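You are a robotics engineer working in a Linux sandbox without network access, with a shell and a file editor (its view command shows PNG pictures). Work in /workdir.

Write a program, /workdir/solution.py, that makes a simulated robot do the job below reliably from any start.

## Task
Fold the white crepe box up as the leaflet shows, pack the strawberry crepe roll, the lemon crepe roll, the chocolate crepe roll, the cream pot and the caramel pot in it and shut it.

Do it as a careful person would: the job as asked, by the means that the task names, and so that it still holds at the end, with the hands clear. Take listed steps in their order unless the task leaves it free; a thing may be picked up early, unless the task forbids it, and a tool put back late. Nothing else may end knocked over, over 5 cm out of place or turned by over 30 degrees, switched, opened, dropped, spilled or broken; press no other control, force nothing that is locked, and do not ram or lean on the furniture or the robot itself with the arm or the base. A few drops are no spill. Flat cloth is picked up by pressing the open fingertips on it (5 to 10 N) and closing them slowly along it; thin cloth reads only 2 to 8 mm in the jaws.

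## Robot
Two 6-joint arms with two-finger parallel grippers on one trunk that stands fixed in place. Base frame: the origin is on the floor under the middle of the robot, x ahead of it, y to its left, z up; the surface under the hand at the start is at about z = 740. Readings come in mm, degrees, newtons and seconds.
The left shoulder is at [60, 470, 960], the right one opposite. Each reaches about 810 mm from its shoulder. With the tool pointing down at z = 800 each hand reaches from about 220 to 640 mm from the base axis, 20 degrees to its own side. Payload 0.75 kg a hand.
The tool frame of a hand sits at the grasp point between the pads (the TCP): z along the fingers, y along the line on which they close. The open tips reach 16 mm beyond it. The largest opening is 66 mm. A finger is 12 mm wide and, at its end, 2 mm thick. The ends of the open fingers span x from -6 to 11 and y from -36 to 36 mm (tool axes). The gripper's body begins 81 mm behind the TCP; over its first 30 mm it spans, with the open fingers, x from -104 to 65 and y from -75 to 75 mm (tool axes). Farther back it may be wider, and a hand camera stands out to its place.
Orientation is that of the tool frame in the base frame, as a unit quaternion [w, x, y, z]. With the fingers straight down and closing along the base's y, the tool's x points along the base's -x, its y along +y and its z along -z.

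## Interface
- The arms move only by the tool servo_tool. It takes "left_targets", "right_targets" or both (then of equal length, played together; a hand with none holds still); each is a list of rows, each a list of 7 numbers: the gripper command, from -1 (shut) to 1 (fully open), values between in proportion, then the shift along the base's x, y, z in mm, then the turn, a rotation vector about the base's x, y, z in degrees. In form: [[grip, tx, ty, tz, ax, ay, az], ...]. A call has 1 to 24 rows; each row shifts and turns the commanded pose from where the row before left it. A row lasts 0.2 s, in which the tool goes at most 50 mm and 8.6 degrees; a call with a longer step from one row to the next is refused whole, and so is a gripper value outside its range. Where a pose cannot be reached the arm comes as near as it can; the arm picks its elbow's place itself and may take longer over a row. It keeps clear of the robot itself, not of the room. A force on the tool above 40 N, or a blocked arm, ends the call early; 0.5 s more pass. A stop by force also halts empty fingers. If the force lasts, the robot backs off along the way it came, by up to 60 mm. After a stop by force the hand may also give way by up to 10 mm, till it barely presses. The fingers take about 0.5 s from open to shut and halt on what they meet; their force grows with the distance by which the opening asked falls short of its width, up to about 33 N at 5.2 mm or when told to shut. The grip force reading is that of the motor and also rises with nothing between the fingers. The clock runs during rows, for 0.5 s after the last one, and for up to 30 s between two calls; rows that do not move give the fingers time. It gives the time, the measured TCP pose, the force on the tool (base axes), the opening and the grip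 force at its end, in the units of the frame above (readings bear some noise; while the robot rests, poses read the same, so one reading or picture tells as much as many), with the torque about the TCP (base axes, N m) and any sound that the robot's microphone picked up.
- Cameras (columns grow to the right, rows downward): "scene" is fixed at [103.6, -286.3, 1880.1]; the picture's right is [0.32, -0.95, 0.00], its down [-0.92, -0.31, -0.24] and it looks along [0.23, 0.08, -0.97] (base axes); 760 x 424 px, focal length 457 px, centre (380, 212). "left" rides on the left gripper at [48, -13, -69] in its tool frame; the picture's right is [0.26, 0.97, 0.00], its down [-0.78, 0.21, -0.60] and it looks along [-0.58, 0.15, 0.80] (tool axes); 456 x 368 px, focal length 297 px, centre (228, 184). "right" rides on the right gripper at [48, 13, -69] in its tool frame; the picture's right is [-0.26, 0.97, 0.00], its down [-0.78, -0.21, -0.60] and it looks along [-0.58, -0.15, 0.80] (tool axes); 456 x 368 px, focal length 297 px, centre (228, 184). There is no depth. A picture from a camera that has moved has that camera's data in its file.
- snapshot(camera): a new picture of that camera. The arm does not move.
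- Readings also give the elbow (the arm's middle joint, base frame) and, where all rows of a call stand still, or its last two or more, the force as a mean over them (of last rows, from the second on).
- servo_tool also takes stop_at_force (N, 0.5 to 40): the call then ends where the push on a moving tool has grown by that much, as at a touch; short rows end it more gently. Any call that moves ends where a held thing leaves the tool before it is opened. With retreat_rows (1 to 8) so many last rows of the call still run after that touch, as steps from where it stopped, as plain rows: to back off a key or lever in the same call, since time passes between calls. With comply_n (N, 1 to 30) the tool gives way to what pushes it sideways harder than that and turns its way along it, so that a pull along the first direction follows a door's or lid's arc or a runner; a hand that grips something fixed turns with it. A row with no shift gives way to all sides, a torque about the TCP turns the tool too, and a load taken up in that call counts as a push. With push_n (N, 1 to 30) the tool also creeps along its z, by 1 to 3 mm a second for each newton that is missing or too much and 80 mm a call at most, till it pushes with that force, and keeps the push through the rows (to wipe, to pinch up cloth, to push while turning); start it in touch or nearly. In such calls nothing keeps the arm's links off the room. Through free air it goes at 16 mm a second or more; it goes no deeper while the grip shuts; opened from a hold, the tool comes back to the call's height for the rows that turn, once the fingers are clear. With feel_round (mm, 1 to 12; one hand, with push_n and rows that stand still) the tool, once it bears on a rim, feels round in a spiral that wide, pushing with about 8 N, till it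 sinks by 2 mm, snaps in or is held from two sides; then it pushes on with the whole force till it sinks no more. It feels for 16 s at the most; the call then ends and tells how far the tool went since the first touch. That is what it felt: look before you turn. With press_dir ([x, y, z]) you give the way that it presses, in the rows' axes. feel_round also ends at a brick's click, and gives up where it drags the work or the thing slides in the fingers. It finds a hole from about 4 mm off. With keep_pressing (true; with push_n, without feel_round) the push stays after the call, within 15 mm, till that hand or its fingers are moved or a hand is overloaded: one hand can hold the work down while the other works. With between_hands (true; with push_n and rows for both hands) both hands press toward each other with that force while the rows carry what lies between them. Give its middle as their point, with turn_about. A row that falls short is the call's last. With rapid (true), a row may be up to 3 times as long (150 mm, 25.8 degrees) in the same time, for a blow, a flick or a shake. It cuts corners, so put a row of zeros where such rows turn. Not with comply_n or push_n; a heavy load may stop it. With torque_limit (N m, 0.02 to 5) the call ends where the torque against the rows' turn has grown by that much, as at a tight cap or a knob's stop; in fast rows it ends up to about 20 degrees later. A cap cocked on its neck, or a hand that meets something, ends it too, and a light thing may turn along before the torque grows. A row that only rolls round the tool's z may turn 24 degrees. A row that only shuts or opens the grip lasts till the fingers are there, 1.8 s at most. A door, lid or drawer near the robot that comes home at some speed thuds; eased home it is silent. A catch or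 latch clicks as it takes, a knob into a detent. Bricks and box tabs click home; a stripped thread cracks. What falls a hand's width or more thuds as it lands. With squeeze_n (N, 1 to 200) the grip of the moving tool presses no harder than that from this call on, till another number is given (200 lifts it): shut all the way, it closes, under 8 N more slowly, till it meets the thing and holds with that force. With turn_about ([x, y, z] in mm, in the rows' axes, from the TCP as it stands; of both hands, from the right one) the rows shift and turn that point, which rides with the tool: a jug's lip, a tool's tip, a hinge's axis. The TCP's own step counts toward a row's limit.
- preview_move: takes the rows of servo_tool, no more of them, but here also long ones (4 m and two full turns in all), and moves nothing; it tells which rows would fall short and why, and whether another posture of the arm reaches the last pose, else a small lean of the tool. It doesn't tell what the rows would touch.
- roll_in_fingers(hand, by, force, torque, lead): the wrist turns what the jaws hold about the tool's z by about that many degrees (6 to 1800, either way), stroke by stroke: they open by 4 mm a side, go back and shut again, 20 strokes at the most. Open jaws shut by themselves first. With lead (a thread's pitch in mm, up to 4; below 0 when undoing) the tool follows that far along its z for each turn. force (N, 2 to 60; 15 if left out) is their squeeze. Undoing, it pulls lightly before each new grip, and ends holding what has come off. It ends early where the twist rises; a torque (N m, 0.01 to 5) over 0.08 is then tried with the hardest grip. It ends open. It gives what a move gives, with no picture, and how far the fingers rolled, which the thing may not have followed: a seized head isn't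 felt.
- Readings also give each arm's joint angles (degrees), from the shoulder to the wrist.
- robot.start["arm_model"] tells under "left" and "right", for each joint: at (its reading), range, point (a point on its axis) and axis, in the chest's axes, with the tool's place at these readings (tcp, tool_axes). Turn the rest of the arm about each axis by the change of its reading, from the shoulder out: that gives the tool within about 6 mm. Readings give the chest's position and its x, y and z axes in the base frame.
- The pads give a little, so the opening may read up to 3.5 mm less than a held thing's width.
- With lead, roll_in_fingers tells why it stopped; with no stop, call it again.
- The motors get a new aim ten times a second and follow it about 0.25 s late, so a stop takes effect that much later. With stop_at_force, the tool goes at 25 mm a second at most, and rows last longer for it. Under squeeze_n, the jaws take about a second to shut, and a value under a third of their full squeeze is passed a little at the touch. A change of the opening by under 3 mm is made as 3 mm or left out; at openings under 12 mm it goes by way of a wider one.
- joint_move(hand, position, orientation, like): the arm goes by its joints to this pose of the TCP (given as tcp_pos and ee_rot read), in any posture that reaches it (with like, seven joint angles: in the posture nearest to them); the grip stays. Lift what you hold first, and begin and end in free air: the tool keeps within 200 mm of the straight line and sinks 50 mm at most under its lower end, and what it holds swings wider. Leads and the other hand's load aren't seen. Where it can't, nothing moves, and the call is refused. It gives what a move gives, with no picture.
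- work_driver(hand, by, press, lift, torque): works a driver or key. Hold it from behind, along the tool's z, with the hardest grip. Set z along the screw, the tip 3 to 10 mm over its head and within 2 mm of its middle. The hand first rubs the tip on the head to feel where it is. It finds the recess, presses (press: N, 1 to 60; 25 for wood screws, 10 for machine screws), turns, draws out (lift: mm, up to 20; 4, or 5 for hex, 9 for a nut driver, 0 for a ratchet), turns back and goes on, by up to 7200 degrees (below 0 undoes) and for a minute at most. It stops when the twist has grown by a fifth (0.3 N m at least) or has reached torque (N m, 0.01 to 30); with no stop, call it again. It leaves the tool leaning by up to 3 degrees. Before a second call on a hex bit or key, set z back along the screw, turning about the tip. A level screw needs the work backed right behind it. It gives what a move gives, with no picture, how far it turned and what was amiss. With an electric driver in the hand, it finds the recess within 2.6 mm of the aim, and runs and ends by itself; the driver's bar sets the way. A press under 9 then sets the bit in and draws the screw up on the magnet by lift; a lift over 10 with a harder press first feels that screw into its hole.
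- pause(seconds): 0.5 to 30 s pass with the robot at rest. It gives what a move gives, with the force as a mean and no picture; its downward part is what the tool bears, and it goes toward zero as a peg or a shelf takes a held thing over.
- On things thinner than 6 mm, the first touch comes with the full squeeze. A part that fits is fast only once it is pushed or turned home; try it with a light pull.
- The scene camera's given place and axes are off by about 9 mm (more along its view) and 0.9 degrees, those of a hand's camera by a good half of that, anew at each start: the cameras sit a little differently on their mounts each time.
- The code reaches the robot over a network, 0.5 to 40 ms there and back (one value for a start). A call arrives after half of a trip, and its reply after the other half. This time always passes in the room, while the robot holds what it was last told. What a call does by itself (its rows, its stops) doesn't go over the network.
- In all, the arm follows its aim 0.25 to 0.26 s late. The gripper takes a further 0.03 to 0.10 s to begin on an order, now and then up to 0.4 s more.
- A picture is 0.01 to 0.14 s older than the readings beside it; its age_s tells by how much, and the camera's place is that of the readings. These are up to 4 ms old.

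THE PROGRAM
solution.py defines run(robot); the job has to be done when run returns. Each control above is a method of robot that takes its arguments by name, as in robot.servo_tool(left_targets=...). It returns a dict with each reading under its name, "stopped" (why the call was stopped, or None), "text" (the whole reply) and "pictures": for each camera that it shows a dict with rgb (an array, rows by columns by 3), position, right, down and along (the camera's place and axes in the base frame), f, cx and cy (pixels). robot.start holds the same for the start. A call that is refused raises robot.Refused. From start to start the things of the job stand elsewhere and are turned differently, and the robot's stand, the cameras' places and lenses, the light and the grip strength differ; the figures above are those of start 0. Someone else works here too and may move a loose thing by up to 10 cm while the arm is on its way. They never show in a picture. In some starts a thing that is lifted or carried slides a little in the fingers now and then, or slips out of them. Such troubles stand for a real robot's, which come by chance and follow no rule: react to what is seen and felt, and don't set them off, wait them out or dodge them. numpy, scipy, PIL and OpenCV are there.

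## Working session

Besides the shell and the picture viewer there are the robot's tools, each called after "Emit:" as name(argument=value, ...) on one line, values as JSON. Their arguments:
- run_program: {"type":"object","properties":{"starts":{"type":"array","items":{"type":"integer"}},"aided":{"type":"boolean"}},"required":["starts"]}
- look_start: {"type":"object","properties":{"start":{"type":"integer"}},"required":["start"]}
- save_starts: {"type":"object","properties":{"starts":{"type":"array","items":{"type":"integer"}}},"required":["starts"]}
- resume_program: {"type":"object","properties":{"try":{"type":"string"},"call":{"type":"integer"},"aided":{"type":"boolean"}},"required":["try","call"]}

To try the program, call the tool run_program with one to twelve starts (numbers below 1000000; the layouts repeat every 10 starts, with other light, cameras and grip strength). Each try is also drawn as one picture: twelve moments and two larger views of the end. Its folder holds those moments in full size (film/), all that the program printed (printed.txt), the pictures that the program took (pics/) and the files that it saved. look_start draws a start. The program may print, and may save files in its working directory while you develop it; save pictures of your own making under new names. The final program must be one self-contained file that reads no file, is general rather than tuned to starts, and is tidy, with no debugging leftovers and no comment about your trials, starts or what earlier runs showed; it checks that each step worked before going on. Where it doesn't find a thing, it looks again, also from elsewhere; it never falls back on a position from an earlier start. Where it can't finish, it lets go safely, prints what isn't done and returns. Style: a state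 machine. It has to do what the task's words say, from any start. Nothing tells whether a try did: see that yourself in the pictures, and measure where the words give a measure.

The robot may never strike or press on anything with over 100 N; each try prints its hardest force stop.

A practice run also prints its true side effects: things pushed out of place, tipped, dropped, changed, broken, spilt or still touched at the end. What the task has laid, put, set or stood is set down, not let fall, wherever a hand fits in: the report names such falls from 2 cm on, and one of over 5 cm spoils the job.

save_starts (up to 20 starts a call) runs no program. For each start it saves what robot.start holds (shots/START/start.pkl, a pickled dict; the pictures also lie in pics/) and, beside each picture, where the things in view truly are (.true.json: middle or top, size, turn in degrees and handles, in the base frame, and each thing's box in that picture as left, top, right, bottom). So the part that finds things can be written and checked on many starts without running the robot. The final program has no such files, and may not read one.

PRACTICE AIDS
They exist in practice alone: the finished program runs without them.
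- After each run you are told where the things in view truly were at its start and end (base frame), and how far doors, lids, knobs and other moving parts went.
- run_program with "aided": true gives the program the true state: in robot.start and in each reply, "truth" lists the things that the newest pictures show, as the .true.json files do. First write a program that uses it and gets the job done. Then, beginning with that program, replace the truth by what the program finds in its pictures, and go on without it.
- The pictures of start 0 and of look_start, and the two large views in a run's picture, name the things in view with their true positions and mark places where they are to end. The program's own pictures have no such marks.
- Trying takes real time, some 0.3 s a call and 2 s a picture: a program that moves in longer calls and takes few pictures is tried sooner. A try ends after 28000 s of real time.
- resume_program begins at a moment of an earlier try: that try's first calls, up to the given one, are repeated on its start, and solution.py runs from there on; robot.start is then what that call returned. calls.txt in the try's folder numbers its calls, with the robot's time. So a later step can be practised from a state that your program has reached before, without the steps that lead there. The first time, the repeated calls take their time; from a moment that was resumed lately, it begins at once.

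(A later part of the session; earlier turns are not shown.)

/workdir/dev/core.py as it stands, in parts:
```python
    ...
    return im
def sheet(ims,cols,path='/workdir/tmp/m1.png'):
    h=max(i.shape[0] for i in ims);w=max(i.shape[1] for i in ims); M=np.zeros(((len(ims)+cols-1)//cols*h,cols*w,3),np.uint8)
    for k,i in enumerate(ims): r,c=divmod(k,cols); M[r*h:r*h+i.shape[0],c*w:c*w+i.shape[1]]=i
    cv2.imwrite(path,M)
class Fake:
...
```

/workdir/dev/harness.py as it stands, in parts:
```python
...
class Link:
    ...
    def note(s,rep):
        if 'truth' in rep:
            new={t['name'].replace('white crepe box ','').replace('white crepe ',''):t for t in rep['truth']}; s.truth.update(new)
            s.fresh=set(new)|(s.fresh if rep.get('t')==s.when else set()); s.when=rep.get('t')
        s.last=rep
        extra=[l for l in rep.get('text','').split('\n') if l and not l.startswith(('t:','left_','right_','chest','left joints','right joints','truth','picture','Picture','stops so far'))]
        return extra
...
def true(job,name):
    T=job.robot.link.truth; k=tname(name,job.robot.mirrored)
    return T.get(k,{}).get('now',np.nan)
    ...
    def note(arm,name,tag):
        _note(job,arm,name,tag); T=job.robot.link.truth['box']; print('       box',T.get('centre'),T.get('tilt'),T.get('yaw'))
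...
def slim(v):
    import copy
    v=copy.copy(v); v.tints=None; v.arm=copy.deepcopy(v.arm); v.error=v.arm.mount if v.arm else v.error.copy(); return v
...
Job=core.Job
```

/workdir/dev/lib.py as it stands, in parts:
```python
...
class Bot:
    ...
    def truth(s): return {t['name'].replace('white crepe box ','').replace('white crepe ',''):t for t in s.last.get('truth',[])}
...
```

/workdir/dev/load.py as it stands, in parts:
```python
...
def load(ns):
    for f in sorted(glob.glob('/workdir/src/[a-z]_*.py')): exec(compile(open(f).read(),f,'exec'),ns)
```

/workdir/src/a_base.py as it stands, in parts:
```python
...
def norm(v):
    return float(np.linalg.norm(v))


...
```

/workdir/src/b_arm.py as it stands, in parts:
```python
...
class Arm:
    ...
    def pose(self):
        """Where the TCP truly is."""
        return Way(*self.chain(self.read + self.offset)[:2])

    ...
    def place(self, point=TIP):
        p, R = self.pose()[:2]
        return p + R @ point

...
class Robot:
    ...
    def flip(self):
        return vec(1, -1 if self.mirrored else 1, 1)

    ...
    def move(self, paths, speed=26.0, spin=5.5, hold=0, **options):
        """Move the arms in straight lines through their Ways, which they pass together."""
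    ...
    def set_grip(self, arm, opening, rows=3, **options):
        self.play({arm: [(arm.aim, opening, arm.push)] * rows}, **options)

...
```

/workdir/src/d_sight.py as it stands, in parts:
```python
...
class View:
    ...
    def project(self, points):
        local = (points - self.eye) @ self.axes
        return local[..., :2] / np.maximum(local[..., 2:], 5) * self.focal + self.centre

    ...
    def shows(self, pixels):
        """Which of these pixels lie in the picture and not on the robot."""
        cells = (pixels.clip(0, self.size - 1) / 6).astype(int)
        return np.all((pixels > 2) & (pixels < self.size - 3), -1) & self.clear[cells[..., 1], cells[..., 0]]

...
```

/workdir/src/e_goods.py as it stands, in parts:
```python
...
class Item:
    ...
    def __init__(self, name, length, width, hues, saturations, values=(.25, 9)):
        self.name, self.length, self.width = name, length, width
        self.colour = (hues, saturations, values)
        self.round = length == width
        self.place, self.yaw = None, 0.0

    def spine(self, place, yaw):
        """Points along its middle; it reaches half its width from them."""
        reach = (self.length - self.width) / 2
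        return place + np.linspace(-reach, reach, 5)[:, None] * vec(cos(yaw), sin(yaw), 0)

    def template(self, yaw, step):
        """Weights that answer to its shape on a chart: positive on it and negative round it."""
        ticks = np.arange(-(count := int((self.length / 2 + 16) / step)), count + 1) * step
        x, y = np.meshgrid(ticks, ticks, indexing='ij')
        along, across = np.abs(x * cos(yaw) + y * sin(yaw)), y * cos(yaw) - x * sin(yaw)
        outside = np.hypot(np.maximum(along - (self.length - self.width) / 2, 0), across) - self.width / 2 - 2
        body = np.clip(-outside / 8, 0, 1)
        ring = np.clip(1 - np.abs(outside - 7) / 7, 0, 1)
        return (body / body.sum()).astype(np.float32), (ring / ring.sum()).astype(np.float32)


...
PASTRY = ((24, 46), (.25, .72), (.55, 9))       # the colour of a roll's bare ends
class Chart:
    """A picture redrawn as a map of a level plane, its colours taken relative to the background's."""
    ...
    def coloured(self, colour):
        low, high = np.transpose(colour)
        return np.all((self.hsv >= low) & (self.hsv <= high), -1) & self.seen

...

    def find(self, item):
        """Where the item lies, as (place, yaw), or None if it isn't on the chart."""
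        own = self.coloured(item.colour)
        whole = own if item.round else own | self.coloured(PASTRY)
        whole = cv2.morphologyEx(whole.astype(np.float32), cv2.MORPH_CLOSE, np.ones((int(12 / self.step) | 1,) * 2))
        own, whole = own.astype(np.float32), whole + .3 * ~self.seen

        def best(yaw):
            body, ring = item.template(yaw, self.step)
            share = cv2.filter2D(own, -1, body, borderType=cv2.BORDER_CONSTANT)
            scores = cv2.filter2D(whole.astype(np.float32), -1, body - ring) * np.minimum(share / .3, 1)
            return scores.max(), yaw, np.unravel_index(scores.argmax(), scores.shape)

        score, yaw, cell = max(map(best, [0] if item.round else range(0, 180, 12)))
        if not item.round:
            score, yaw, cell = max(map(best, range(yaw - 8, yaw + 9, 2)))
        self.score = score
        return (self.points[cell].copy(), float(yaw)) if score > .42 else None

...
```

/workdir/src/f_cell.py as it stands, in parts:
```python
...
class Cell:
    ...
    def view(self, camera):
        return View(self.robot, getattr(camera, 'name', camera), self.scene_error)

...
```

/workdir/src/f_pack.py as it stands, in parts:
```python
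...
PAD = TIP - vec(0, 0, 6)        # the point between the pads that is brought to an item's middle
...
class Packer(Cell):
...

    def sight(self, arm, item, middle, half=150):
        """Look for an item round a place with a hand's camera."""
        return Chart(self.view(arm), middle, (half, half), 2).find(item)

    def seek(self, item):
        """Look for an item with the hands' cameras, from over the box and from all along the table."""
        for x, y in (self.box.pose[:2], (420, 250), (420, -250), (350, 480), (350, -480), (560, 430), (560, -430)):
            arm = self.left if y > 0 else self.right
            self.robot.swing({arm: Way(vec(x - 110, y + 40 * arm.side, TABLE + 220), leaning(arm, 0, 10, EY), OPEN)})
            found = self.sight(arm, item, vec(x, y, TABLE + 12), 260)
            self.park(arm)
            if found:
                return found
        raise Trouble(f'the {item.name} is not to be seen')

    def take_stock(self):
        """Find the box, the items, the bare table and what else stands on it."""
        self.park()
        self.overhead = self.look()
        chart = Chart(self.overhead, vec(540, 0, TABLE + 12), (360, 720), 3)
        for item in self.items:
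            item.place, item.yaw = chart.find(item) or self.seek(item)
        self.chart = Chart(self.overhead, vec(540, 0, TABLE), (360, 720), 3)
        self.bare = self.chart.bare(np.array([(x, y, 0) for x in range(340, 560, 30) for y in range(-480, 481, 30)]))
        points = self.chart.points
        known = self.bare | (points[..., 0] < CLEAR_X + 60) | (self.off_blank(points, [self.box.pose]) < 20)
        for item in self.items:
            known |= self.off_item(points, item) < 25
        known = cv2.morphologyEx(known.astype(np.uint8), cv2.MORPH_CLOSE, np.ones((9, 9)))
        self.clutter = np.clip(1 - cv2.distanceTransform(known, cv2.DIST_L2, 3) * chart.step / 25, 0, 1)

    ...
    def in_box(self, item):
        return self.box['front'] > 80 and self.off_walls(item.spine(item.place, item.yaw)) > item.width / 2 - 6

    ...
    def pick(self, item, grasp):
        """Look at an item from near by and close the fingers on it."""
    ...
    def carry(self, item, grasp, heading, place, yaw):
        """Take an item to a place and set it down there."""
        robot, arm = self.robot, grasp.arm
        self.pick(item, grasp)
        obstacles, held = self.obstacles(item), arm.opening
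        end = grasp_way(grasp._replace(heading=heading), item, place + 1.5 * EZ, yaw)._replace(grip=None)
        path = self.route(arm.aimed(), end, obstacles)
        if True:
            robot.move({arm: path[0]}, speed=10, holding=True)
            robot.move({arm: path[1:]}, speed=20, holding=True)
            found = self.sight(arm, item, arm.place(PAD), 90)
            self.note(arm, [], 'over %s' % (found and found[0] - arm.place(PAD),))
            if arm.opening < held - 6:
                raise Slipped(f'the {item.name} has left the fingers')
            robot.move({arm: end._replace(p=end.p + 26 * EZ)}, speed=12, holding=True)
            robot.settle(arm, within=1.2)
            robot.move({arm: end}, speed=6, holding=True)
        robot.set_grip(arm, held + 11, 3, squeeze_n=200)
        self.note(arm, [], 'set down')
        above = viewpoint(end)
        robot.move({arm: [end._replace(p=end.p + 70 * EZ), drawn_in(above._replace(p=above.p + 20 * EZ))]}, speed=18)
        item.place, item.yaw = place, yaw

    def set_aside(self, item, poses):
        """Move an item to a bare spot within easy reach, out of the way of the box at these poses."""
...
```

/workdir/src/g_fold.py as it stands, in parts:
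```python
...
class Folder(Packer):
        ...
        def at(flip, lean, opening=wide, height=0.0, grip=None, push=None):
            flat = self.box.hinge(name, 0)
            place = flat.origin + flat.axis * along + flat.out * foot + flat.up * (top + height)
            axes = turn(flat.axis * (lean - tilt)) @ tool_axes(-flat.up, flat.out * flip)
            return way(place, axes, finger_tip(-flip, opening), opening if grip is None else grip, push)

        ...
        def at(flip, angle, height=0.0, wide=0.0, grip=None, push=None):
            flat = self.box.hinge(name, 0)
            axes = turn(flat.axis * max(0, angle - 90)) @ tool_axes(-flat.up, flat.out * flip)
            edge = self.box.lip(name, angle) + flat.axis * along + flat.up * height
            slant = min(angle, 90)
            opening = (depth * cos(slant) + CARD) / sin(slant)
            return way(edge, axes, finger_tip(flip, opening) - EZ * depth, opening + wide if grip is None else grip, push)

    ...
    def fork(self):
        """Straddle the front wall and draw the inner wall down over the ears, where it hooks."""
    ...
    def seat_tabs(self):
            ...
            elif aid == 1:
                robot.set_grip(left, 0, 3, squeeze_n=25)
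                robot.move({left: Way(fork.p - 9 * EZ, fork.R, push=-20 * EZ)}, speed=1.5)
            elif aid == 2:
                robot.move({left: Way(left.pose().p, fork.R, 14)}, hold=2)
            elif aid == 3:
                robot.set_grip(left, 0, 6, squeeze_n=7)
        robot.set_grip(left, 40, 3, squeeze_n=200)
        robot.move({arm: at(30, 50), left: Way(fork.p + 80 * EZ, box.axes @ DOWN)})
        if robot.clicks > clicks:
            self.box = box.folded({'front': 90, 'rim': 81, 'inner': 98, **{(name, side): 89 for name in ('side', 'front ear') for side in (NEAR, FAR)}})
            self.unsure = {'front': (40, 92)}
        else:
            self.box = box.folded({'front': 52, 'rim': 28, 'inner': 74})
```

```bash
cd /workdir; cat src/h_lid.py src/j_job.py; cat dev/harness.py; cat tmp/t2.py tmp/sum.sh tmp/lg.py
```

```text
# --------------------------------------------------------------------------------------- lid

LID_HINGE, LID_LENGTH = -159.8, 202.8


def share(total, lever):
    """How the back wall's and the lid's creases share a bend, under a push this far up the lid."""
    lids = np.linspace(0, 90, 181)
    backs = np.minimum(90, (1 + 53.3 * cos(lids) / lever) * (lids + 21.4) - 21.4)
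    backs = np.minimum(backs, 2.5 * lids)
    lid = np.interp(total, backs + lids, lids)
    return {'back': total - lid, 'lid': lid}


class Closer(Folder):
    """Raising and shutting the lid."""

    def hold_rim(self):
        """Pin the box down by the top of its front wall, with the left hand out of the lid's way."""
        arm = self.left
        at = lambda height: way(self.box.at(0, 104.5, 57.5 + height), self.box.axes @ leaning(arm, 0, 42, EY), grip=0)
        self.robot.swing({arm: at(70)})
        self.look(arm)
        self.robot.move({arm: at(10)}, speed=15)
        self.robot.settle(arm)
        self.bear_down(arm, at(0), most=26)
        self.note(arm, [], 'rim')

    def lift_lid(self, total=74):
        """Take the lid up by a wing, so that it stays clear of the table."""
        robot, arm, wing = self.robot, self.right, ('wing', NEAR)

        def at(angle, back=0.0, grip=None):
            box = self.box.folded(share(angle, 135))
            hinge, ahead = box.hinge(wing), box.hinge('lid').out
            axes = tool_axes(-hinge.out * cos(35) - ahead * sin(35), -hinge.up)
            return way(hinge.origin + ahead * 35 + hinge.out * 24 - axes[:, 2] * back, axes, grip=grip)

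        start = self.box['back'] + self.box['lid']
        robot.swing({arm: at(start, 80, 40)})
        self.look(arm)
        robot.move({arm: at(start, 0, 40)}, speed=15)
        robot.settle(arm)
        robot.move({arm: at(start, grip=0)}, hold=5, squeeze_n=8)
        self.note(arm, LID, 'gripped')
        self.unsure = {'back': (0, 30), 'lid': (0, 26)}
        for a, b in ((start, 30), (30, 55), (55, total)):
            robot.move({arm: [at(angle) for angle in np.linspace(a, b, 7)[1:]]}, holding=True)
            self.note(arm, LID, 'lifted %d' % b)
        kept = {name: lasting(bend) for name, bend in share(total, 135).items()}
        rest = sum(kept.values())
        robot.move({arm: [at(angle) for angle in np.linspace(total, rest, 12)[1:]]}, holding=True)
        robot.move({arm: at(rest, grip=40)}, hold=1, squeeze_n=200)
        robot.move({arm: at(rest, 80)})
        self.box = self.box.folded(kept)
        self.note(arm, LID, 'let go')

    def push_lid(self, total=150):
        """Push the lid over from behind, low down so that the back wall leads and the wings go in."""
        robot, arm = self.robot, self.right
        start = self.box['back'] + self.box['lid']

        def at(angle, off=0.0):
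            lever = np.interp(angle, (50, 65, 80, 95), (188, 135, 90, 60))
            box = self.box.folded(share(angle, lever) if angle > start else {})
            axes = box.axes @ leaning(arm, 0, np.interp(angle, (90, 150), (55, 40)), EY)
            return way(box.point('lid', -20, LID_HINGE - lever, -CARD / 2 - 1 - off), axes, grip=0)

        under = at(start, 18)
        outside = under._replace(p=under.p - 70 * self.box.axes[:, 1] + 20 * EZ)
        robot.swing({arm: outside._replace(p=outside.p + 110 * EZ)})
        robot.move({arm: [outside, under]}, speed=18)
        robot.settle(arm)
        self.note(arm, LID, 'under')
        self.unsure = {'back': (0, 92), 'lid': (0, 96)}
        for a, b in ((start + 5, max(start + 10, 95)), (max(start + 10, 95), 135), (135, total)):
            robot.move({arm: [at(angle) for angle in np.linspace(a, b, 9)]}, speed=12)
            self.note(arm, LID, 'pushed %d' % b)
        self.box['back'], self.box['lid'] = 90, total - 90

    def brace_back(self):
        """Stand one right fingertip on the table, with the other behind the top of the back wall."""
        robot, arm, box = self.robot, self.right, self.box
        axes = box.axes @ leaning(arm, 0, 45, EY)
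        at = lambda off, height: way(box.at(-20, -113.5 - off, 45 + height), axes, finger_tip(1, 62), 62)
        now = arm.aimed()
        robot.move({arm: [now._replace(p=now.p - now.R[:, 2] * 45), at(25, 60), at(3, 10)]}, speed=18)
        robot.settle(arm)
        self.bear_down(arm, at(0, 0), most=26)
        self.note(arm, LID, 'braced')

    def tuck_flap(self):
        """With one left finger on the lid and one on its flap, steer the flap in behind the front wall."""
        robot, arm = self.robot, self.left
        ahead = self.box.axes[:, 1]

        def at(total, flap, radius, height=0.0, push=ZERO):
            box = self.box.folded({'back': 87, 'lid': total - 87, 'flap': flap})
            top = box.point('lid', 0, LID_HINGE - 175, -CARD / 2)
            face = box.point('flap', 0, LID_HINGE - LID_LENGTH - radius, -CARD / 2)
            closing, opening = unit(face - top), norm(face - top)
            return way(top + EZ * height, tool_axes(-EZ + closing * closing[2], closing), finger_tip(-1, opening), opening, push)

        start = min(self.box['flap'], 60) - 12
        now = arm.aimed()
        robot.move({arm: [now._replace(p=now.p + 10 * EZ), now._replace(p=now.p + 70 * ahead + 40 * EZ),
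                          at(163, start, 34, 110)._replace(p=at(163, start, 34, 110).p + 40 * ahead), at(163, start, 34, 75)]})
        robot.settle(arm)
        self.note(arm, LID, 'over')
        robot.move({arm: at(163, start, 34)}, speed=10)
        self.note(arm, LID, 'on')
        self.brace_back()
        for a, b in ((start, 80), (80, 112)):
            robot.move({arm: [at(163, flap, np.interp(flap, (start, 112), (34, 28)), push=-ahead * max(0, flap - 60) / 14)
                              for flap in np.linspace(a, b, 7)[1:]]}, speed=4, spin=3)
            self.note(arm, LID, 'flap %d' % b)
        robot.move({arm: [at(total, 110, 28, push=-3.5 * ahead) for total in np.linspace(163, 171.5, 5)[1:]]}, speed=5)
        self.note(arm, LID, 'down')
        robot.move({arm: [at(171.5, flap, 28) for flap in np.linspace(110, 45, 8)[1:]]}, speed=5)
        self.note(arm, LID, 'released')
        robot.move({arm: [at(total, 25, 30, push=-4 * EZ) for total in (173, 176, 178)]}, speed=5)
        self.note(arm, LID, 'pressed')
        robot.move({arm: at(180, 25, 30, push=-8 * EZ)}, speed=2.5, hold=2)
        self.note(arm, LID, 'home')
        self.rise(arm, self.right, by=50)
        self.note(arm, LID, 'off')


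LID = ['back', 'lid', 'flap', ('wing', NEAR), ('wing', FAR)]
# --------------------------------------------------------------------------------------- job

class Job(Closer):
    """The state machine.  Each state does one piece of work, checks it and names the next state."""

    def survey(self):
        self.choose_rests()
        self.park()
        scene = self.find_blank()
        if cos(self.box.pose[5]) < 0:
            self.robot.mirror()
            self.choose_rests()
            scene = self.find_blank()
        self.box.pose[5] = wrap(self.box.pose[5])
        self.calibrate(scene)
        return 'make_room'

    def make_room(self):
        self.clear_way(list(WORK_POSES))
        return 'far_side'

    def raise_wall(self, name, pose, along, bend, seconds, enough):
        """Take a wall one stage further up.  Gives whether it stands."""
        if self.box[name] < enough:
            self.shift_box(pose, 22 if self.box[name] > 5 else 14)
            if self.box[name] < (22 if name == 'inner' else 27):
                self.pinch(self.left, name, along)
            else:
                self.crease(self.left, name, along, bend, seconds)
        return self.box[name] >= enough

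    def far_side(self):
        return 'near_side' if self.raise_wall(('side', FAR), 'far', -72, 141, [20], 72) else 'far_side'

    def near_side(self):
        return 'inner_wall' if self.raise_wall(('side', NEAR), 'near', 72, 142, [20], 72) else 'near_side'

    def inner_wall(self):
        return 'ears' if self.raise_wall('inner', 'near', -18, 140, [2], 55) else 'inner_wall'

    def ears(self):
        for side in (NEAR, FAR):
            if min(self.box[name, side] for name in ('front ear', 'back ear')) < 65:
                self.shift_box('front')
                self.fold_ears(side)
                return 'ears'
        return 'front_wall'

    def front_wall(self):
        self.shift_box('front', 20)
        self.roll_front()
        self.fork()
        self.seat_tabs()
        self.park()
        self.look()
        if self.box['front'] < 83 or self.box['rim'] + self.box['inner'] < 165:
            raise Trouble('the front wall has not latched')
        return 'lid_edges'

    def lid_edges(self):
        for name, along, bend, enough in ((('wing', NEAR), -30, 170, 87), (('wing', FAR), 30, 170, 87), ('flap', 0, 125, 55)):
            if self.box[name] < enough:
                self.shift_box('lid', 22 if self.box['wing', NEAR] > 5 else 14)
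                self.park(self.left)
                if self.box[name] < 30:
                    self.pinch(self.right, name, along)
                else:
                    self.hem(self.right, name, along, bend)
                return 'lid_edges'
        return 'packing'

    def packing(self):
        self.take_stock()
        for item in self.items:
            if not self.in_box(item):
                self.pack(item)
                return 'packing'
        return 'lid_up'

    def lid_up(self):
        if self.box['back'] + self.box['lid'] > 11:
            return 'lid_over'
        self.shift_box('lid', 22)
        self.hold_rim()
        self.lift_lid()
        self.park(self.right)
        self.look()
        return 'lid_up'

    def lid_over(self):
        if self.left.pose().p[2] > TABLE + 100:
            self.hold_rim()
        self.push_lid()
        self.tuck_flap()
        self.park()
        self.robot.wait(5)
        self.box = self.box.folded({'back': 88, 'lid': 93, 'flap': 86})
        self.look()
        if self.box['back'] + self.box['lid'] < 172:
            raise Trouble('the lid has not stayed shut')
        return 'done'

    def run(self, state='survey'):
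        visits, troubles, upset = Counter(), Counter(), False
        while state != 'done':
            visits[state] += 1
            self.setbacks = troubles[state]
            try:
                if upset:
                    self.let_go()
                    self.park()
                    if visits[state] > 36 or troubles[state] > 3:
                        break
                    if state != 'survey':
                        self.look()
                state, upset = self.step(state), visits[state] > 35
            except Trouble as trouble:
                print(f'{state}: {trouble}')
                troubles[state] += 1
                upset = True
                if troubles[state] > 6:
                    break
        if state != 'done':
            print(f'Not done: stopped at {state}.')

    def step(self, state):
        return getattr(self, state)()
from core import *
import core,os,traceback,re
SHORT={'box':'base','front wall':'front','back wall':'back','lid':'lid','lid flap':'flap','inner wall':'inner'}
class Link:
    def __init__(s,robot): s.r=robot; s.n=0; s.start=robot.start; s.truth={}; s.fresh=set(); s.when=-1; s.note(robot.start)
    def note(s,rep):
        if 'truth' in rep:
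            new={t['name'].replace('white crepe box ','').replace('white crepe ',''):t for t in rep['truth']}; s.truth.update(new)
            s.fresh=set(new)|(s.fresh if rep.get('t')==s.when else set()); s.when=rep.get('t')
        s.last=rep
        extra=[l for l in rep.get('text','').split('\n') if l and not l.startswith(('t:','left_','right_','chest','left joints','right joints','truth','picture','Picture','stops so far'))]
        return extra
    def __getattr__(s,name):
        f=getattr(s.r,name)
        def g(**kw):
            rep=f(**kw); s.n+=1; extra=s.note(rep)
            if extra and name!='snapshot': print('!!',s.n,[e[:160] for e in extra])
            return rep
        return g
def tname(name,mirrored=False):
    if isinstance(name,str): return {'front':'front wall','rim':'wall top','inner':'inner wall','back':'back wall','flap':'lid flap'}.get(name,name)
    return ('right ' if (name[1]==NEAR)!=mirrored else 'left ')+{'wing':'lid wing'}.get(name[0],name[0])
def sname(n): return n if isinstance(n,str) else ''.join(w[0] for w in n[0].split())+('N' if n[1]<0 else 'F')
def true(job,name):
    T=job.robot.link.truth; k=tname(name,job.robot.mirrored)
    return T.get(k,{}).get('now',np.nan)
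def report(job,tag=''):
    L=job.robot.link; b=job.box; T=L.truth.get('box',{})
    s=' '.join(f'{sname(n)}={b[n]:.0f}/{true(job,n):.0f}' for n in NAMES[1:] if abs(b[n])>1 or abs(true(job,n))>1)
    print(f'[{L.n} t{job.robot.time:.0f}]',tag,'box',b.pose[[0,1,5]],T.get('centre'),T.get('yaw'),T.get('tilt') or '',s)
def felt(arm):
    q=arm.aim; d=q+arm.lag(q,arm.bearable(q,arm.push))-(arm.read+arm.offset)-arm.lag(q,ZERO)
    A=np.column_stack([arm.lag(q,e)-arm.lag(q,ZERO) for e in np.eye(3)]); w=1/(PLAY+.05)
    return np.linalg.lstsq(A*w[:,None],d*w,rcond=None)[0]
def show(job,arm,tag='',point=TIP,*names):
    a=arm.aimed(); print(f'[{job.robot.link.n}]',tag,arm.name[0],'at',arm.place(point),'err',arm.place(point)-a.p-a.R@point,'F',arm.force,'ex',felt(arm),'op',arm.opening,*[f'{sname(n)}={true(job,n)}' for n in names])
def save(job,name):
    L=job.robot.link; job.robot.link=None; pickle.dump((L.n,L.truth,job),open(f'st_{name}.pkl','wb')); job.robot.link=L; print('SAVED',name,'call',L.n)
def restore(robot,run,name):
    n,truth,job=pickle.load(open(f'/workdir/runs/{run}/st_{name}.pkl','rb')); L=Link(robot); L.n=n; L.truth={**truth,**L.truth}; job.robot.link=L
    job.__class__=core.Job; job.robot.__dict__.setdefault("clicks",0)
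    return job
def adopt(robot,run,name,call):
    job=restore(robot,run,name); r=job.robot; r.link.n=call; r.take(robot.start)
    for a in r.arms: r.restart(a); a.sense[:]=0; a.grip=a.opening
    T=r.link.truth; b=job.box
    for n in NAMES[1:]:
        if np.isfinite(true(job,n)): b[n]=true(job,n)
    c=T['box']['centre']; b.pose[:2]=c[0],c[1]*r.flip()[1]; b.pose[5]=wrap((T['box']['yaw']+180)*r.flip()[1]+(180 if r.mirrored else 0))
    return job
def truebox(job):
    r=job.robot; T=r.link.truth; b=job.box.folded({})
    for n in NAMES[1:]:
        if np.isfinite(true(job,n)): b[n]=true(job,n)
    c=T['box']['centre']; b.pose[:2]=c[0],c[1]*r.flip()[1]; b.pose[5]=wrap((T['box']['yaw']+180)*r.flip()[1]+(180 if r.mirrored else 0))
    return b
def verbose(job):
    def note(arm,name,tag):
        _note(job,arm,name,tag); T=job.robot.link.truth['box']; print('       box',T.get('centre'),T.get('tilt'),T.get('yaw'))
    Cell.note=lambda self,*a: note(*a)
ASSIST=[False]; CAP=[1500]
_update=Cell.update
def update(self,views):
    k=dict(unsure=dict(self.unsure)); prior=self.box.folded({}); L=self.robot.link; n=L.n; T=L.truth; err=None
    try: _update(self,views)
    except Trouble as e: err=e
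    if 'box' in T: pickle.dump(dict(views=[slim(v) for v in views],prior=prior,args=k,truth=truebox(self),post=self.box.folded({}),fresh=L.fresh),open(f'look_{n:04d}.pkl','wb'))
    sheet([draw(v,self.box) for v in views],len(views),f'look_{n:04d}.jpg')
    report(self,'look '+' '.join('%s%.2f'%((v.arm.name if v.arm else 's')[0],v.agreement(self.box)) for v in views))
    if err: raise err
    if 'box' in T:
        t=truebox(self)
        for nm in NAMES[1:]:
            if tname(nm,self.robot.mirrored) in L.fresh and abs(t[nm]-self.box[nm])>8:
                print('ASSIST',sname(nm),round(self.box[nm]),t[nm])
                if ASSIST[0]: self.box[nm]=t[nm]
    return views
Cell.update=update
def slim(v):
    import copy
    v=copy.copy(v); v.tints=None; v.arm=copy.deepcopy(v.arm); v.error=v.arm.mount if v.arm else v.error.copy(); return v
def fat(v):
    v.tints=tint_image(v.rgb); v.slack[:]=0; v.width=1.7 if v.arm else 1.0; v.update()
    if not hasattr(v,'clear'):
        grid=np.dstack(np.meshgrid(*(np.arange(3,size+3,6) for size in v.size))); ends=v.eye+1300*v.rays(grid.reshape(-1,2))
        c=hidden(v.blocks,v.eye,ends,9)
        if v.arm: c|=hidden(v.own,v.eye,ends,3.5)
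        v.clear=~c.reshape(grid.shape[:2])
    return v
_step=core.Job.step
def step(self,state):
    L=self.robot.link; self.state=state
    keep=(self.chart,self.bare,self.overhead,self.clutter); self.chart=self.bare=self.overhead=self.clutter=None
    self.robot.link=None; pickle.dump((L.n,L.truth,self),open(f'st_{L.n}.pkl','wb')); self.robot.link=L
    self.chart,self.bare,self.overhead,self.clutter=keep
    print(f'== {state} call {L.n} t {self.robot.time:.0f} cpu {time.process_time():.0f}')
    if self.robot.time>CAP[0] and state not in ('lid_up','lid_over'): print('Not done: cap'); return 'done'
    try: return _step(self,state)
    except Trouble as e:
        print('TROUBLE',L.n,' < '.join(f.name for f in traceback.extract_tb(e.__traceback__)[:1:-1])); report(self); raise
core.Job.step=step
def resume(robot,run,call):
    j=restore(robot,run,call); j.run(j.state); final(j)
def final(j):
    L=j.robot.link; j.robot.picture('scene'); report(j,'END')
    print('ITEMS',[(k.split()[0],t['centre'],t.get('tilt')) for k,t in L.truth.items() if k.endswith(('roll','pot'))])
def startno(): return int(re.search(r'start(\d+)',os.getcwd()).group(1))
def experiment(f):
    def run(robot):
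        out=sys.stdout; sys.stdout=open('log.txt','w',buffering=1)
        try: f(robot)
        except Exception:
            print(traceback.format_exc()[-900:]); print('ABORTED',file=out)
        sys.stdout=out
    return run
def _note(self,arm,name,tag): show(self,arm,tag,TIP,*(name if isinstance(name,list) else [name]))
Cell.note=_note
Job=core.Job
import sys; sys.path.insert(0,'/workdir/dev')
from harness import *
import json
for n in range(40):
    st=pickle.load(open(f'shots/{n}/start.pkl','rb')); j=Job(Fake(st)); j.choose_rests(); v=j.view('scene')
    spots=np.array([(x,y,TABLE) for x in range(260,720,30) for y in range(-600,601,30)]); inner=(spots[:,0]<560)&(np.abs(spots[:,1])<400)
    h=hidden(sum((a.solids(a.reach(a.rest)) for a in j.robot.arms),STAND),v.eye,spots,9)
    T={t['name']:t for t in json.load(open(f'shots/{n}/pics/000_scene.true.json'))['things']} if 0 else None
    T=json.load(open(f'shots/{n}/pics/000_scene.true.json')); T=T if isinstance(T,list) else next(x for x in T.values() if isinstance(x,list)); T={t['name']:t for t in T}
    ch=Chart(v,vec(540,0,TABLE+12),(360,720),3); out=[]
    for it in j.items:
        f=ch.find(it); t=T.get(it.name)
        if t is None: out.append('-' if f is None else '?%.2f'%ch.score); continue
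        c=np.array(t.get('centre') or t.get('middle')); vis=v.shows(v.project(it.spine(c,t['yaw']))).mean()
        out.append(('hid' if vis<.7 else 'MISS%.2f'%ch.score) if f is None else '%d'%norm((f[0]-c)[:2])+('' if ch.score>.6 else '(%.2f)'%ch.score))
    print(n,[a.rest.p.round().astype(int).tolist() for a in j.robot.arms] if h.mean()>.04 else '','hid %d%% %d%%'%(100*h[inner].mean(),100*h.mean()),*out,end=' | ' if h.mean()<=.04 else '\n')
#!/bin/bash
# summary of the newest run (or run $1)
N=${1:-$(ls -d /workdir/runs/* | xargs -n1 basename | cut -d_ -f1 | sort -n | tail -1)}
for R in /workdir/runs/${N}_*; do echo "## $(basename $R)"; python3 - $R <<'P'
import sys,re,itertools
L=open(sys.argv[1]+'/log.txt').read().split('\n')
st=[l.split() for l in L if l.startswith('== ')]
print(' '.join(f'{k}x{len(g)}@{g[0][3]}' for k,g in ((k,list(g)) for k,g in itertools.groupby(st,key=lambda s:s[1]))))
for i,l in enumerate(L):
    if l.startswith('TROUBLE'): print('  ',l[8:70],'|',L[i+2][:110])
    if l.startswith(('Not done','Traceback')) or 'Error' in l: print('  ',l[:150])
    if '] END' in l: print('  ',l[:260])
A=[l[7:] for l in L if l.startswith('ASSIST')]
if A: print('   assist',len(A),'; '.join(A)[:200])
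P
done
import sys,re
# lg.py run from to [regex]
run,a,b=sys.argv[1],int(sys.argv[2]),int(sys.argv[3]); pat=sys.argv[4] if len(sys.argv)>4 else '.'; keep=sys.argv[5].split(',') if len(sys.argv)>5 else None
n=0
for l in open(f'/workdir/runs/{run}/log.txt'):
    m=re.match(r'\[(\d+)|== \w+ call (\d+)',l)
    if m: n=int(m[1] or m[2])
    if a<=n<=b and re.search(pat,l):
        l=re.sub(r'ex \[[^]]*\]','',l.rstrip()); l=re.sub(r', 74\d\.0\]',']',l); l=re.sub(r'\.0\b','',l)
        if keep is not None: l=re.sub(r' (\w+)=\S+',lambda m:m[0] if m[1] in keep else '',l)
        l=re.sub(r'(?<=\d\d)\.\d?(?=[ \]])','',l)
        print(re.sub(r'\[ ','[',re.sub(r' +',' ',l))[:200])
```

View /workdir/start0/pics/000_scene.png

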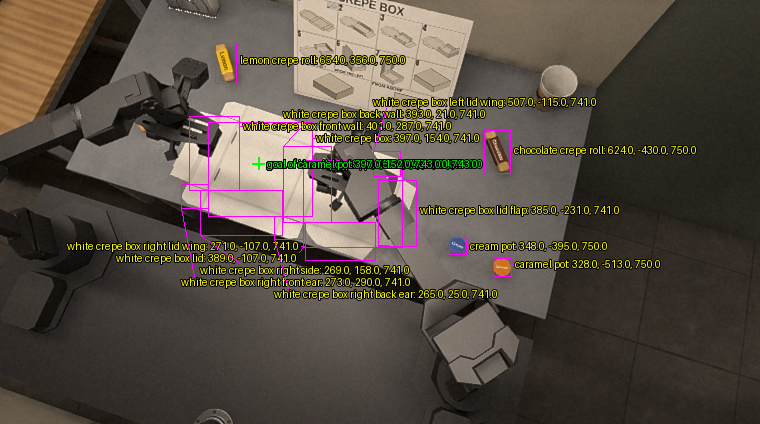

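```bash
cd /workdir; python3 - <<'P'
import re
s=open('src/g_fold.py').read()
s=s.replace("""        robot.move({arm: at(30, 50), left: Way(fork.p + 80 * EZ, box.axes @ DOWN)})
""","""        robot.move({arm: [at(30, 40), at(130, 70)], left: [Way(fork.p + 50 * EZ, fork.R), Way(fork.p + 80 * EZ, fork.R)]})
""")
open('src/g_fold.py','w').write(s)
P
cat > tmp/t3.py <<'P'
import sys; sys.path.insert(0,'/workdir/dev')
from harness import *
import json
ims=[]
for n in range(40):
    st=pickle.load(open(f'shots/{n}/start.pkl','rb')); j=Job(Fake(st)); v=j.view('scene')
    T=json.load(open(f'shots/{n}/pics/000_scene.true.json')); T=T if isinstance(T,list) else next(x for x in T.values() if isinstance(x,list)); T={t['name']:t for t in T}
    ch=Chart(v,vec(540,0,TABLE+12),(360,720),3); out=[]
    for it in j.items:
        f=ch.find(it); t=T.get(it.name)
        if f is None: continue
        c=np.array(t.get('centre') or t.get('middle')) if t else None
        if c is None or norm((f[0]-c)[:2])>80:
            p=v.project(f[0]); im=cv2.getRectSubPix(np.ascontiguousarray(v.rgb),(100,100),tuple(map(float,p))); im=cv2.resize(im,(200,200))
            cv2.putText(im,f'{n} {it.name[:4]} {ch.score:.2f}',(2,14),0,.5,(0,255,0),1); cv2.putText(im,f'{f[0][:2].round()}',(2,190),0,.5,(0,255,0),1); ims.append(im)
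print(len(ims))
while len(ims)%6: ims.append(ims[0]*0)
cv2.imwrite('tmp/m1.png',np.vstack([np.hstack(ims[i:i+6]) for i in range(0,len(ims),6)])[...,::-1])
P
python3 tmp/t3.py; cat dev/dry.py | head -60
```

```text
19
import sys; sys.path.insert(0,'/workdir/dev')
from core import *
import core
class Dry(Robot):
    def __init__(s,link):
        s.mirrored=False; s.left,s.right=s.arms=Arm('left'),Arm('right'); s.clicks=0; s.time=0; s.gap=(999,0); s.q3=999; s.hook=None; s.watch=False
        for a in s.arms:
            a.read=a.aim=a.reach(Way(vec(250,600*a.side,1020),turn(34*a.side*EZ)@DOWN)); a.order=a.chain(a.aim)[:2]; a.rest=a.aimed()
    def play(s,steps,holding=False,**o):
        n=max(map(len,steps.values())); s.time+=n*.2+.5*(n//24+1)
        for i in range(n):
            for a,p in steps.items():
                q,g,push=p[min(i,len(p)-1)]
                if np.abs(q-a.aim).max()>40: print('  JUMP',a.name,(q-a.aim).round(),sys._getframe(2).f_code.co_name)
                a.read=a.aim=q; a.grip=g; a.opening=max(g,3) if not 40<g<49 else g+5; a.push=push; s.q3=min(s.q3,q[2])
            if s.watch and (i%3==0 or i==n-1) and norm(s.left.pose().p-s.right.pose().p)<300:
                s.gap=min(s.gap,(round(gap(s.left.solids(),s.right.solids())),sys._getframe(2).f_code.co_name))
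    def wait(s,t): s.time+=t; s.clicks+=1
    def settle(s,*a,**k): s.time+=.7
core.Robot=Dry
LAST=[None]; _j=Arm.joints
def _joints(s,p,R): LAST[0]=_j(s,p,R); return LAST[0]
Arm.joints=_joints
Cell.variant=None
Folder.variant=lambda s,low:(5,12,16,5)
Cell.look=lambda s,*a: None
def job(x,y,yaw,angles):
    j=Job(None); j.box=Box(x,y,yaw).folded(angles); return j
def trial(label,pose,angles,f,within=14,watch=True):
    bad=[]; x,y=WORK_POSES[pose]; info=''; q3=999
    for k,(dx,dy,yaw) in enumerate([(0,0,0)]+[(within*cos(a),within*sin(a),s*min(5,within/3)) for a in range(0,360,45) for s in (-1,1)]):
        j=job(x+dx,y+dy,yaw,angles); j.robot.watch=watch and k==0
        try: f(j)
        except Trouble as e: bad.append('(%d,%d,%d)'%(dx,dy,yaw)); why=str(e)+str(LAST[0] if LAST[0] is None else LAST[0].round())
        if k==0: info='t=%.0f gap %s q3 %.0f'%(j.robot.time,j.robot.gap,j.robot.q3)
    print(label,info,'FAIL '+' '.join(bad)+' '+why if bad else '')
S=lambda a,**k:{**{('side',s):a for s in(NEAR,FAR)},**k}
E=lambda a:{(n,s):a for n in('front ear','back ear') for s in(NEAR,FAR)}
UP={**S(88),**E(85),'front':90,'rim':81,'inner':98}
W={**UP,('wing',NEAR):92,('wing',FAR):92,'flap':66}
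if __name__=='__main__':
    trial('sF pinch','far',{},lambda j:j.pinch(j.left,('side',FAR),-72))
    trial('sF pinch2','far',{('side',FAR):21},lambda j:j.pinch(j.left,('side',FAR),-72),22)
    trial('sF crease','far',{('side',FAR):34},lambda j:j.crease(j.left,('side',FAR),-72,141,[20]),22)
    trial('sN pinch','near',{},lambda j:j.pinch(j.left,('side',NEAR),72))
    trial('sN crease','near',{('side',NEAR):34},lambda j:j.crease(j.left,('side',NEAR),72,142,[20]),22)
    trial('inner pinch','near',S(84),lambda j:j.pinch(j.left,'inner',-18))
    trial('inner crease','near',S(84,inner=30),lambda j:j.crease(j.left,'inner',-18,140,[2]),22)
    for sd in (NEAR,FAR): trial('ears %d'%sd,'front',S(78,inner=70),lambda j:j.fold_ears(sd))
    def front(j): j.roll_front(); j.fork(); j.seat_tabs(); j.park()
    trial('front','front',{**S(84,inner=70,front=36),**E(84)},front,20)
    for n,al in ((('wing',NEAR),-30),(('wing',FAR),30),('flap',0)):
        trial(f'{n} pinch','lid',UP,lambda j:j.pinch(j.right,n,al),22)
        trial(f'{n} hem','lid',{**UP,n:35},lambda j:j.hem(j.right,n,al,125 if n=='flap' else 170),22)
    trial('lift','lid',W,lambda j:(j.hold_rim(),j.lift_lid()),22)
    trial('shut','lid',{**W,'back':10,'lid':6},lambda j:(j.hold_rim(),j.push_lid(),j.tuck_flap(),j.park()),22)
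    trial('reshut','lid',{**W,'back':45,'lid':45},lambda j:(j.hold_rim(),j.push_lid(),j.tuck_flap(),j.park()),22)
```

View /workdir/tmp/m1.png

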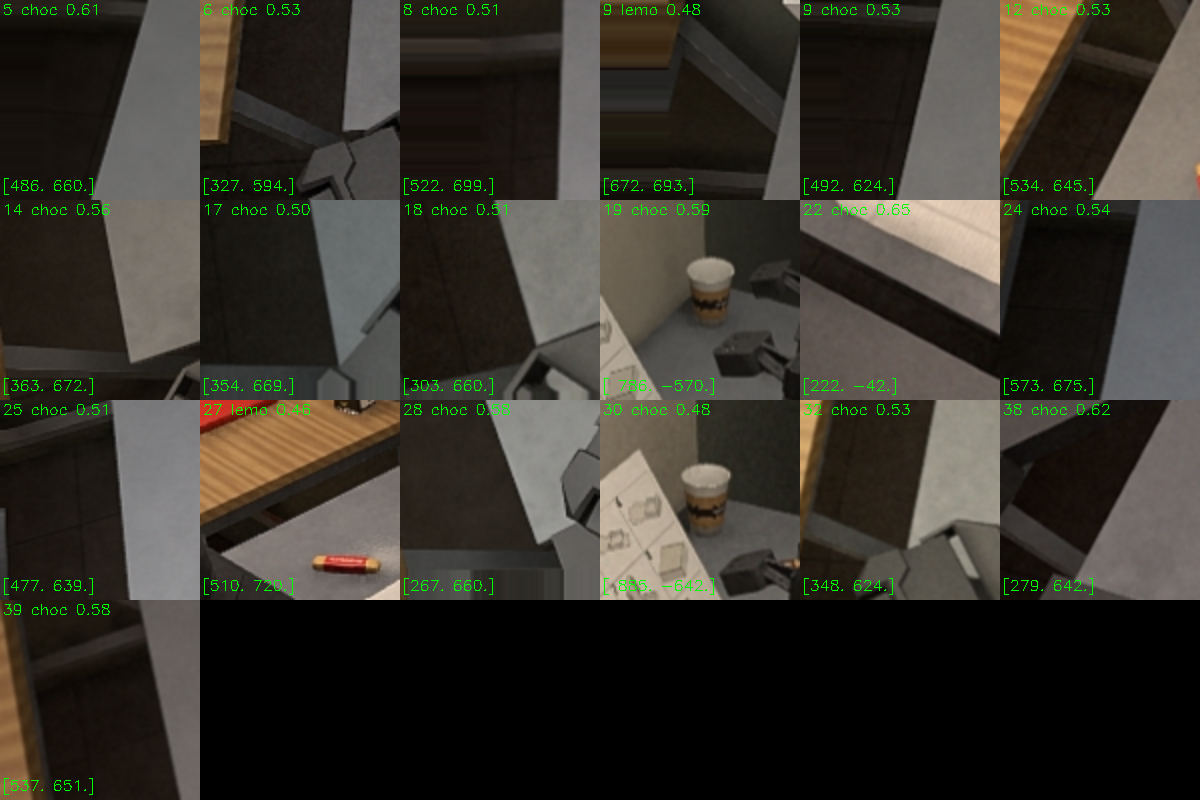

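```bash
cd /workdir; python3 - <<'P'
s=open('src/e_goods.py').read()
s=s.replace('''        """Weights that answer to its shape on a chart: positive on it and negative round it."""''','''        """Weights that answer, on a chart, to its body, to the ring round it and to its ends."""''')
s=s.replace('''        return (body / body.sum()).astype(np.float32), (ring / ring.sum()).astype(np.float32)''','''        ends = body * (along > self.length / 2 - 22)
        return [(weights / weights.sum()).astype(np.float32) for weights in (body, ring, ends)]''')
old=s[s.index("        own = self.coloured(item.colour)\n"):s.index("        score, yaw, cell = max(map(best, [0]")]
new='''        own = self.coloured(item.colour)
        bare = own if item.round else self.coloured(PASTRY)
        whole = cv2.morphologyEx((own | bare).astype(np.float32), cv2.MORPH_CLOSE, np.ones((int(12 / self.step) | 1,) * 2))
        whole += .3 * ~self.seen

        def best(yaw):
            body, ring, ends = item.template(yaw, self.step)
            scores = cv2.filter2D(whole, -1, body - ring)
            for image, weights in ((own, body), (bare, ends)):
                scores *= np.minimum(cv2.filter2D(image.astype(np.float32), -1, weights, borderType=cv2.BORDER_CONSTANT) / .3, 1)
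            return scores.max(), yaw, np.unravel_index(scores.argmax(), scores.shape)

'''
s=s.replace(old,new)
open('src/e_goods.py','w').write(s)
P
cat > tmp/t2.py <<'P'
import sys; sys.path.insert(0,'/workdir/dev')
from harness import *
import json
good={}; 
for n in range(40):
    st=pickle.load(open(f'shots/{n}/start.pkl','rb')); j=Job(Fake(st)); v=j.view('scene')
    T=json.load(open(f'shots/{n}/pics/000_scene.true.json')); T=T if isinstance(T,list) else next(x for x in T.values() if isinstance(x,list)); T={t['name']:t for t in T}
    ch=Chart(v,vec(540,0,TABLE+12),(360,720),3); out=[]
    for it in j.items:
        f=ch.find(it); t=T.get(it.name)
        c=np.array(t.get('centre') or t.get('middle')) if t else None
        vis=v.shows(v.project(it.spine(c,t['yaw']))).mean() if t else 0
        ok=f is not None and c is not None and norm((f[0]-c)[:2])<80
        if ok and vis>.9: good.setdefault(it.name,[]).append((round(float(ch.score),2),n))
        elif f is not None and not ok: print('FALSE',n,it.name,round(ch.score,2),f[0])
        elif f is None and vis>.9: print('MISS',n,it.name,round(ch.score,2))
for k,g in good.items(): print(k,len(g),sorted(g)[:6],np.median([a for a,b in g]))
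P
python3 tmp/t2.py
```

```text
FALSE 5 chocolate crepe roll 0.45 [ 747. -543.  752.]
FALSE 6 chocolate crepe roll 0.47 [ 837. -645.  752.]
FALSE 8 chocolate crepe roll 0.44 [ 732. -528.  752.]
FALSE 9 chocolate crepe roll 0.46 [ 768. -549.  752.]
FALSE 12 chocolate crepe roll 0.47 [ 819. -615.  752.]
FALSE 14 chocolate crepe roll 0.53 [ 891. -507.  752.]
FALSE 17 chocolate crepe roll 0.49 [ 849. -531.  752.]
FALSE 19 chocolate crepe roll 0.59 [ 786. -570.  752.]
FALSE 22 chocolate crepe roll 0.43 [ 813. -594.  752.]
FALSE 24 chocolate crepe roll 0.47 [ 840. -543.  752.]
FALSE 25 chocolate crepe roll 0.48 [ 792. -552.  752.]
FALSE 28 chocolate crepe roll 0.47 [ 798. -519.  752.]
FALSE 30 chocolate crepe roll 0.48 [ 885. -642.  752.]
FALSE 32 chocolate crepe roll 0.43 [ 792. -606.  752.]
FALSE 39 chocolate crepe roll 0.47 [ 795. -564.  752.]
lemon crepe roll 29 [(0.64, 37), (0.66, 15), (0.71, 30), (0.83, 17), (0.84, 0), (0.86, 13)] 0.96
chocolate crepe roll 22 [(0.88, 10), (0.89, 27), (0.91, 34), (0.94, 16), (0.95, 1), (0.96, 15)] 0.98
cream pot 22 [(0.66, 11), (0.68, 17), (0.7, 1), (0.76, 15), (0.83, 27), (0.84, 2)] 0.9450000000000001
caramel pot 26 [(0.74, 26), (0.84, 24), (0.87, 20), (0.88, 39), (0.92, 0), (0.93, 14)] 0.96
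strawberry crepe roll 15 [(0.56, 7), (0.6, 27), (0.74, 15), (0.78, 2), (0.85, 16), (0.87, 31)] 0.98
```

```bash
cd /workdir; python3 - <<'P'
s=open('src/e_goods.py').read()
s=s.replace("def find(self, item):","def find(self, item, least):").replace("if score > .42 else None","if score > least else None")
s=s.replace("""        self.place, self.yaw = None, 0.0
""","""        self.place, self.yaw = None, 0.0
        self.berth = None       # its x, y and yaw in the box's axes, once it is packed
""")
open('src/e_goods.py','w').write(s)
s=open('src/f_pack.py').read()
s=s.replace('''    def sight(self, arm, item, middle, half=150):
        """Look for an item round a place with a hand's camera."""
        return Chart(self.view(arm), middle, (half, half), 2).find(item)
''','''    def sight(self, arm, item, middle, half=150, least=.42):
        """Look for an item round a place with a hand's camera."""
        return Chart(self.view(arm), middle, (half, half), 2).find(item, least)

    def stowed(self, item):
        """Where an item is that has been packed, and that the box's walls may hide."""
        return item.berth and (self.box.at(*item.berth[:2], CARD + 12), self.box.pose[5] + item.berth[2])
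''')
s=s.replace("found = self.sight(arm, item, vec(x, y, TABLE + 12), 260)","found = self.sight(arm, item, vec(min(x, 500), y, TABLE + 12), 260, .62)")
s=s.replace("""        chart = Chart(self.overhead, vec(540, 0, TABLE + 12), (360, 720), 3)
""","""        chart = Chart(self.overhead, vec(490, 0, TABLE + 12), (300, 720), 3)
""")
s=s.replace("chart.find(item) or self.seek(item)","chart.find(item, .62) or self.stowed(item) or self.seek(item)")
old=s[s.index("        if True:\n"):s.index("        robot.set_grip(arm, held + 11")]
new=''.join(l[4:]+'\n' for l in old.split('\n')[1:-1])
s=s.replace(old,new)
s=s.replace("""        item.place, item.yaw = place, yaw

""","""        found = self.sight(arm, item, place)
        self.note(arm, [], 'left %s' % (found and (found[0] - place, found[1] - yaw),))
        item.place, item.yaw = found or (place, yaw)
        if found and self.in_box(item):
            item.berth = (*((item.place - self.box.pose[:3]) @ self.box.axes)[:2], item.yaw - self.box.pose[5])

""")
s=s.replace("""        self.pick(item, grasp)
        obstacles""","""        item.berth = None
        self.pick(item, grasp)
        obstacles""")
open('src/f_pack.py','w').write(s)
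s=open('dev/harness.py').read()
s=s.replace("""def resume(robot""","""_find=Chart.find; _init=Chart.__init__; CUR=[None]
def init(s,view,*a): _init(s,view,*a); s.view=view
def find(s,item,least):
    f=_find(s,item,least); j=CUR[0]
    if j is None: return f
    L=j.robot.link; t=L.truth.get(item.name); v=s.view
    c=np.array(t['centre'])*j.robot.flip() if t else None
    if v.arm or f is None or c is None or norm((f[0]-c)[:2])>6:
        print(f'[{L.n}] find',item.name[:5],'by',v.arm.name if v.arm else 'scene','%.2f'%s.score,None if f is None or c is None else (f[0]-c)[:2],'' if item.name in L.fresh else 'stale',c)
    if v.arm or f is None: pickle.dump(dict(view=slim(v),item=item.name,truth=t,flip=j.robot.flip(),middle=s.points[s.points.shape[0]//2,s.points.shape[1]//2],half=s.points.shape[0]//2*s.step,pad=v.arm.place(PAD) if v.arm else None),open(f'find_{L.n:04d}.pkl','wb'))
    return f
Chart.find=find; Chart.__init__=init
def resume(robot""")
s=s.replace("    L=self.robot.link; self.state=state\n","    L=self.robot.link; self.state=state; CUR[0]=self\n")
open('dev/harness.py','w').write(s)
P
sed -i 's/f=ch.find(it);/f=ch.find(it,.62);/' tmp/t2.py; python3 tmp/t2.py | grep -v "^[a-z]"; python3 dev/dry.py 2>&1 | cut -c1-200; cat solution.py
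```

```text
MISS 7 strawberry crepe roll 0.56
MISS 27 strawberry crepe roll 0.6
sF pinch t=25 gap (999, 0) q3 73 
sF pinch2 t=21 gap (999, 0) q3 78 
sF crease t=40 gap (999, 0) q3 77 
sN pinch t=25 gap (999, 0) q3 86 
sN crease t=40 gap (999, 0) q3 74 
inner pinch t=24 gap (999, 0) q3 90 
inner crease t=21 gap (999, 0) q3 82 
ears -1 t=27 gap (3, 'fold_ears') q3 99 
ears 1 t=27 gap (18, 'fold_ears') q3 54 
front t=53 gap (7, 'bear_down') q3 49 FAIL (20,0,-5) (14,-14,-5) the left arm does not reach [444.  82. 774.][41. 70. 29. 12. 97. 36.]
('wing', -1) pinch t=18 gap (999, 0) q3 122 
('wing', -1) hem t=22 gap (999, 0) q3 90 
('wing', 1) pinch t=18 gap (999, 0) q3 78 
('wing', 1) hem t=22 gap (999, 0) q3 85 FAIL (22,0,5) (-22,0,5) (-15,-15,5) (0,-22,5) (15,-15,5) the right arm does not reach [ 518. -310.  763.][ 23.  33. 111. -47.  12. -28.]
flap pinch t=16 gap (999, 0) q3 120 
flap hem t=18 gap (999, 0) q3 102 
lift t=29 gap (999, 0) q3 74 
shut t=58 gap (69, 'tuck_flap') q3 70 
reshut t=54 gap (69, 'tuck_flap') q3 70 
import sys; sys.path.insert(0,'/workdir/dev')
from harness import *
@experiment
def run(robot):
    j=Job(Link(robot)); j.run(); final(j)
```

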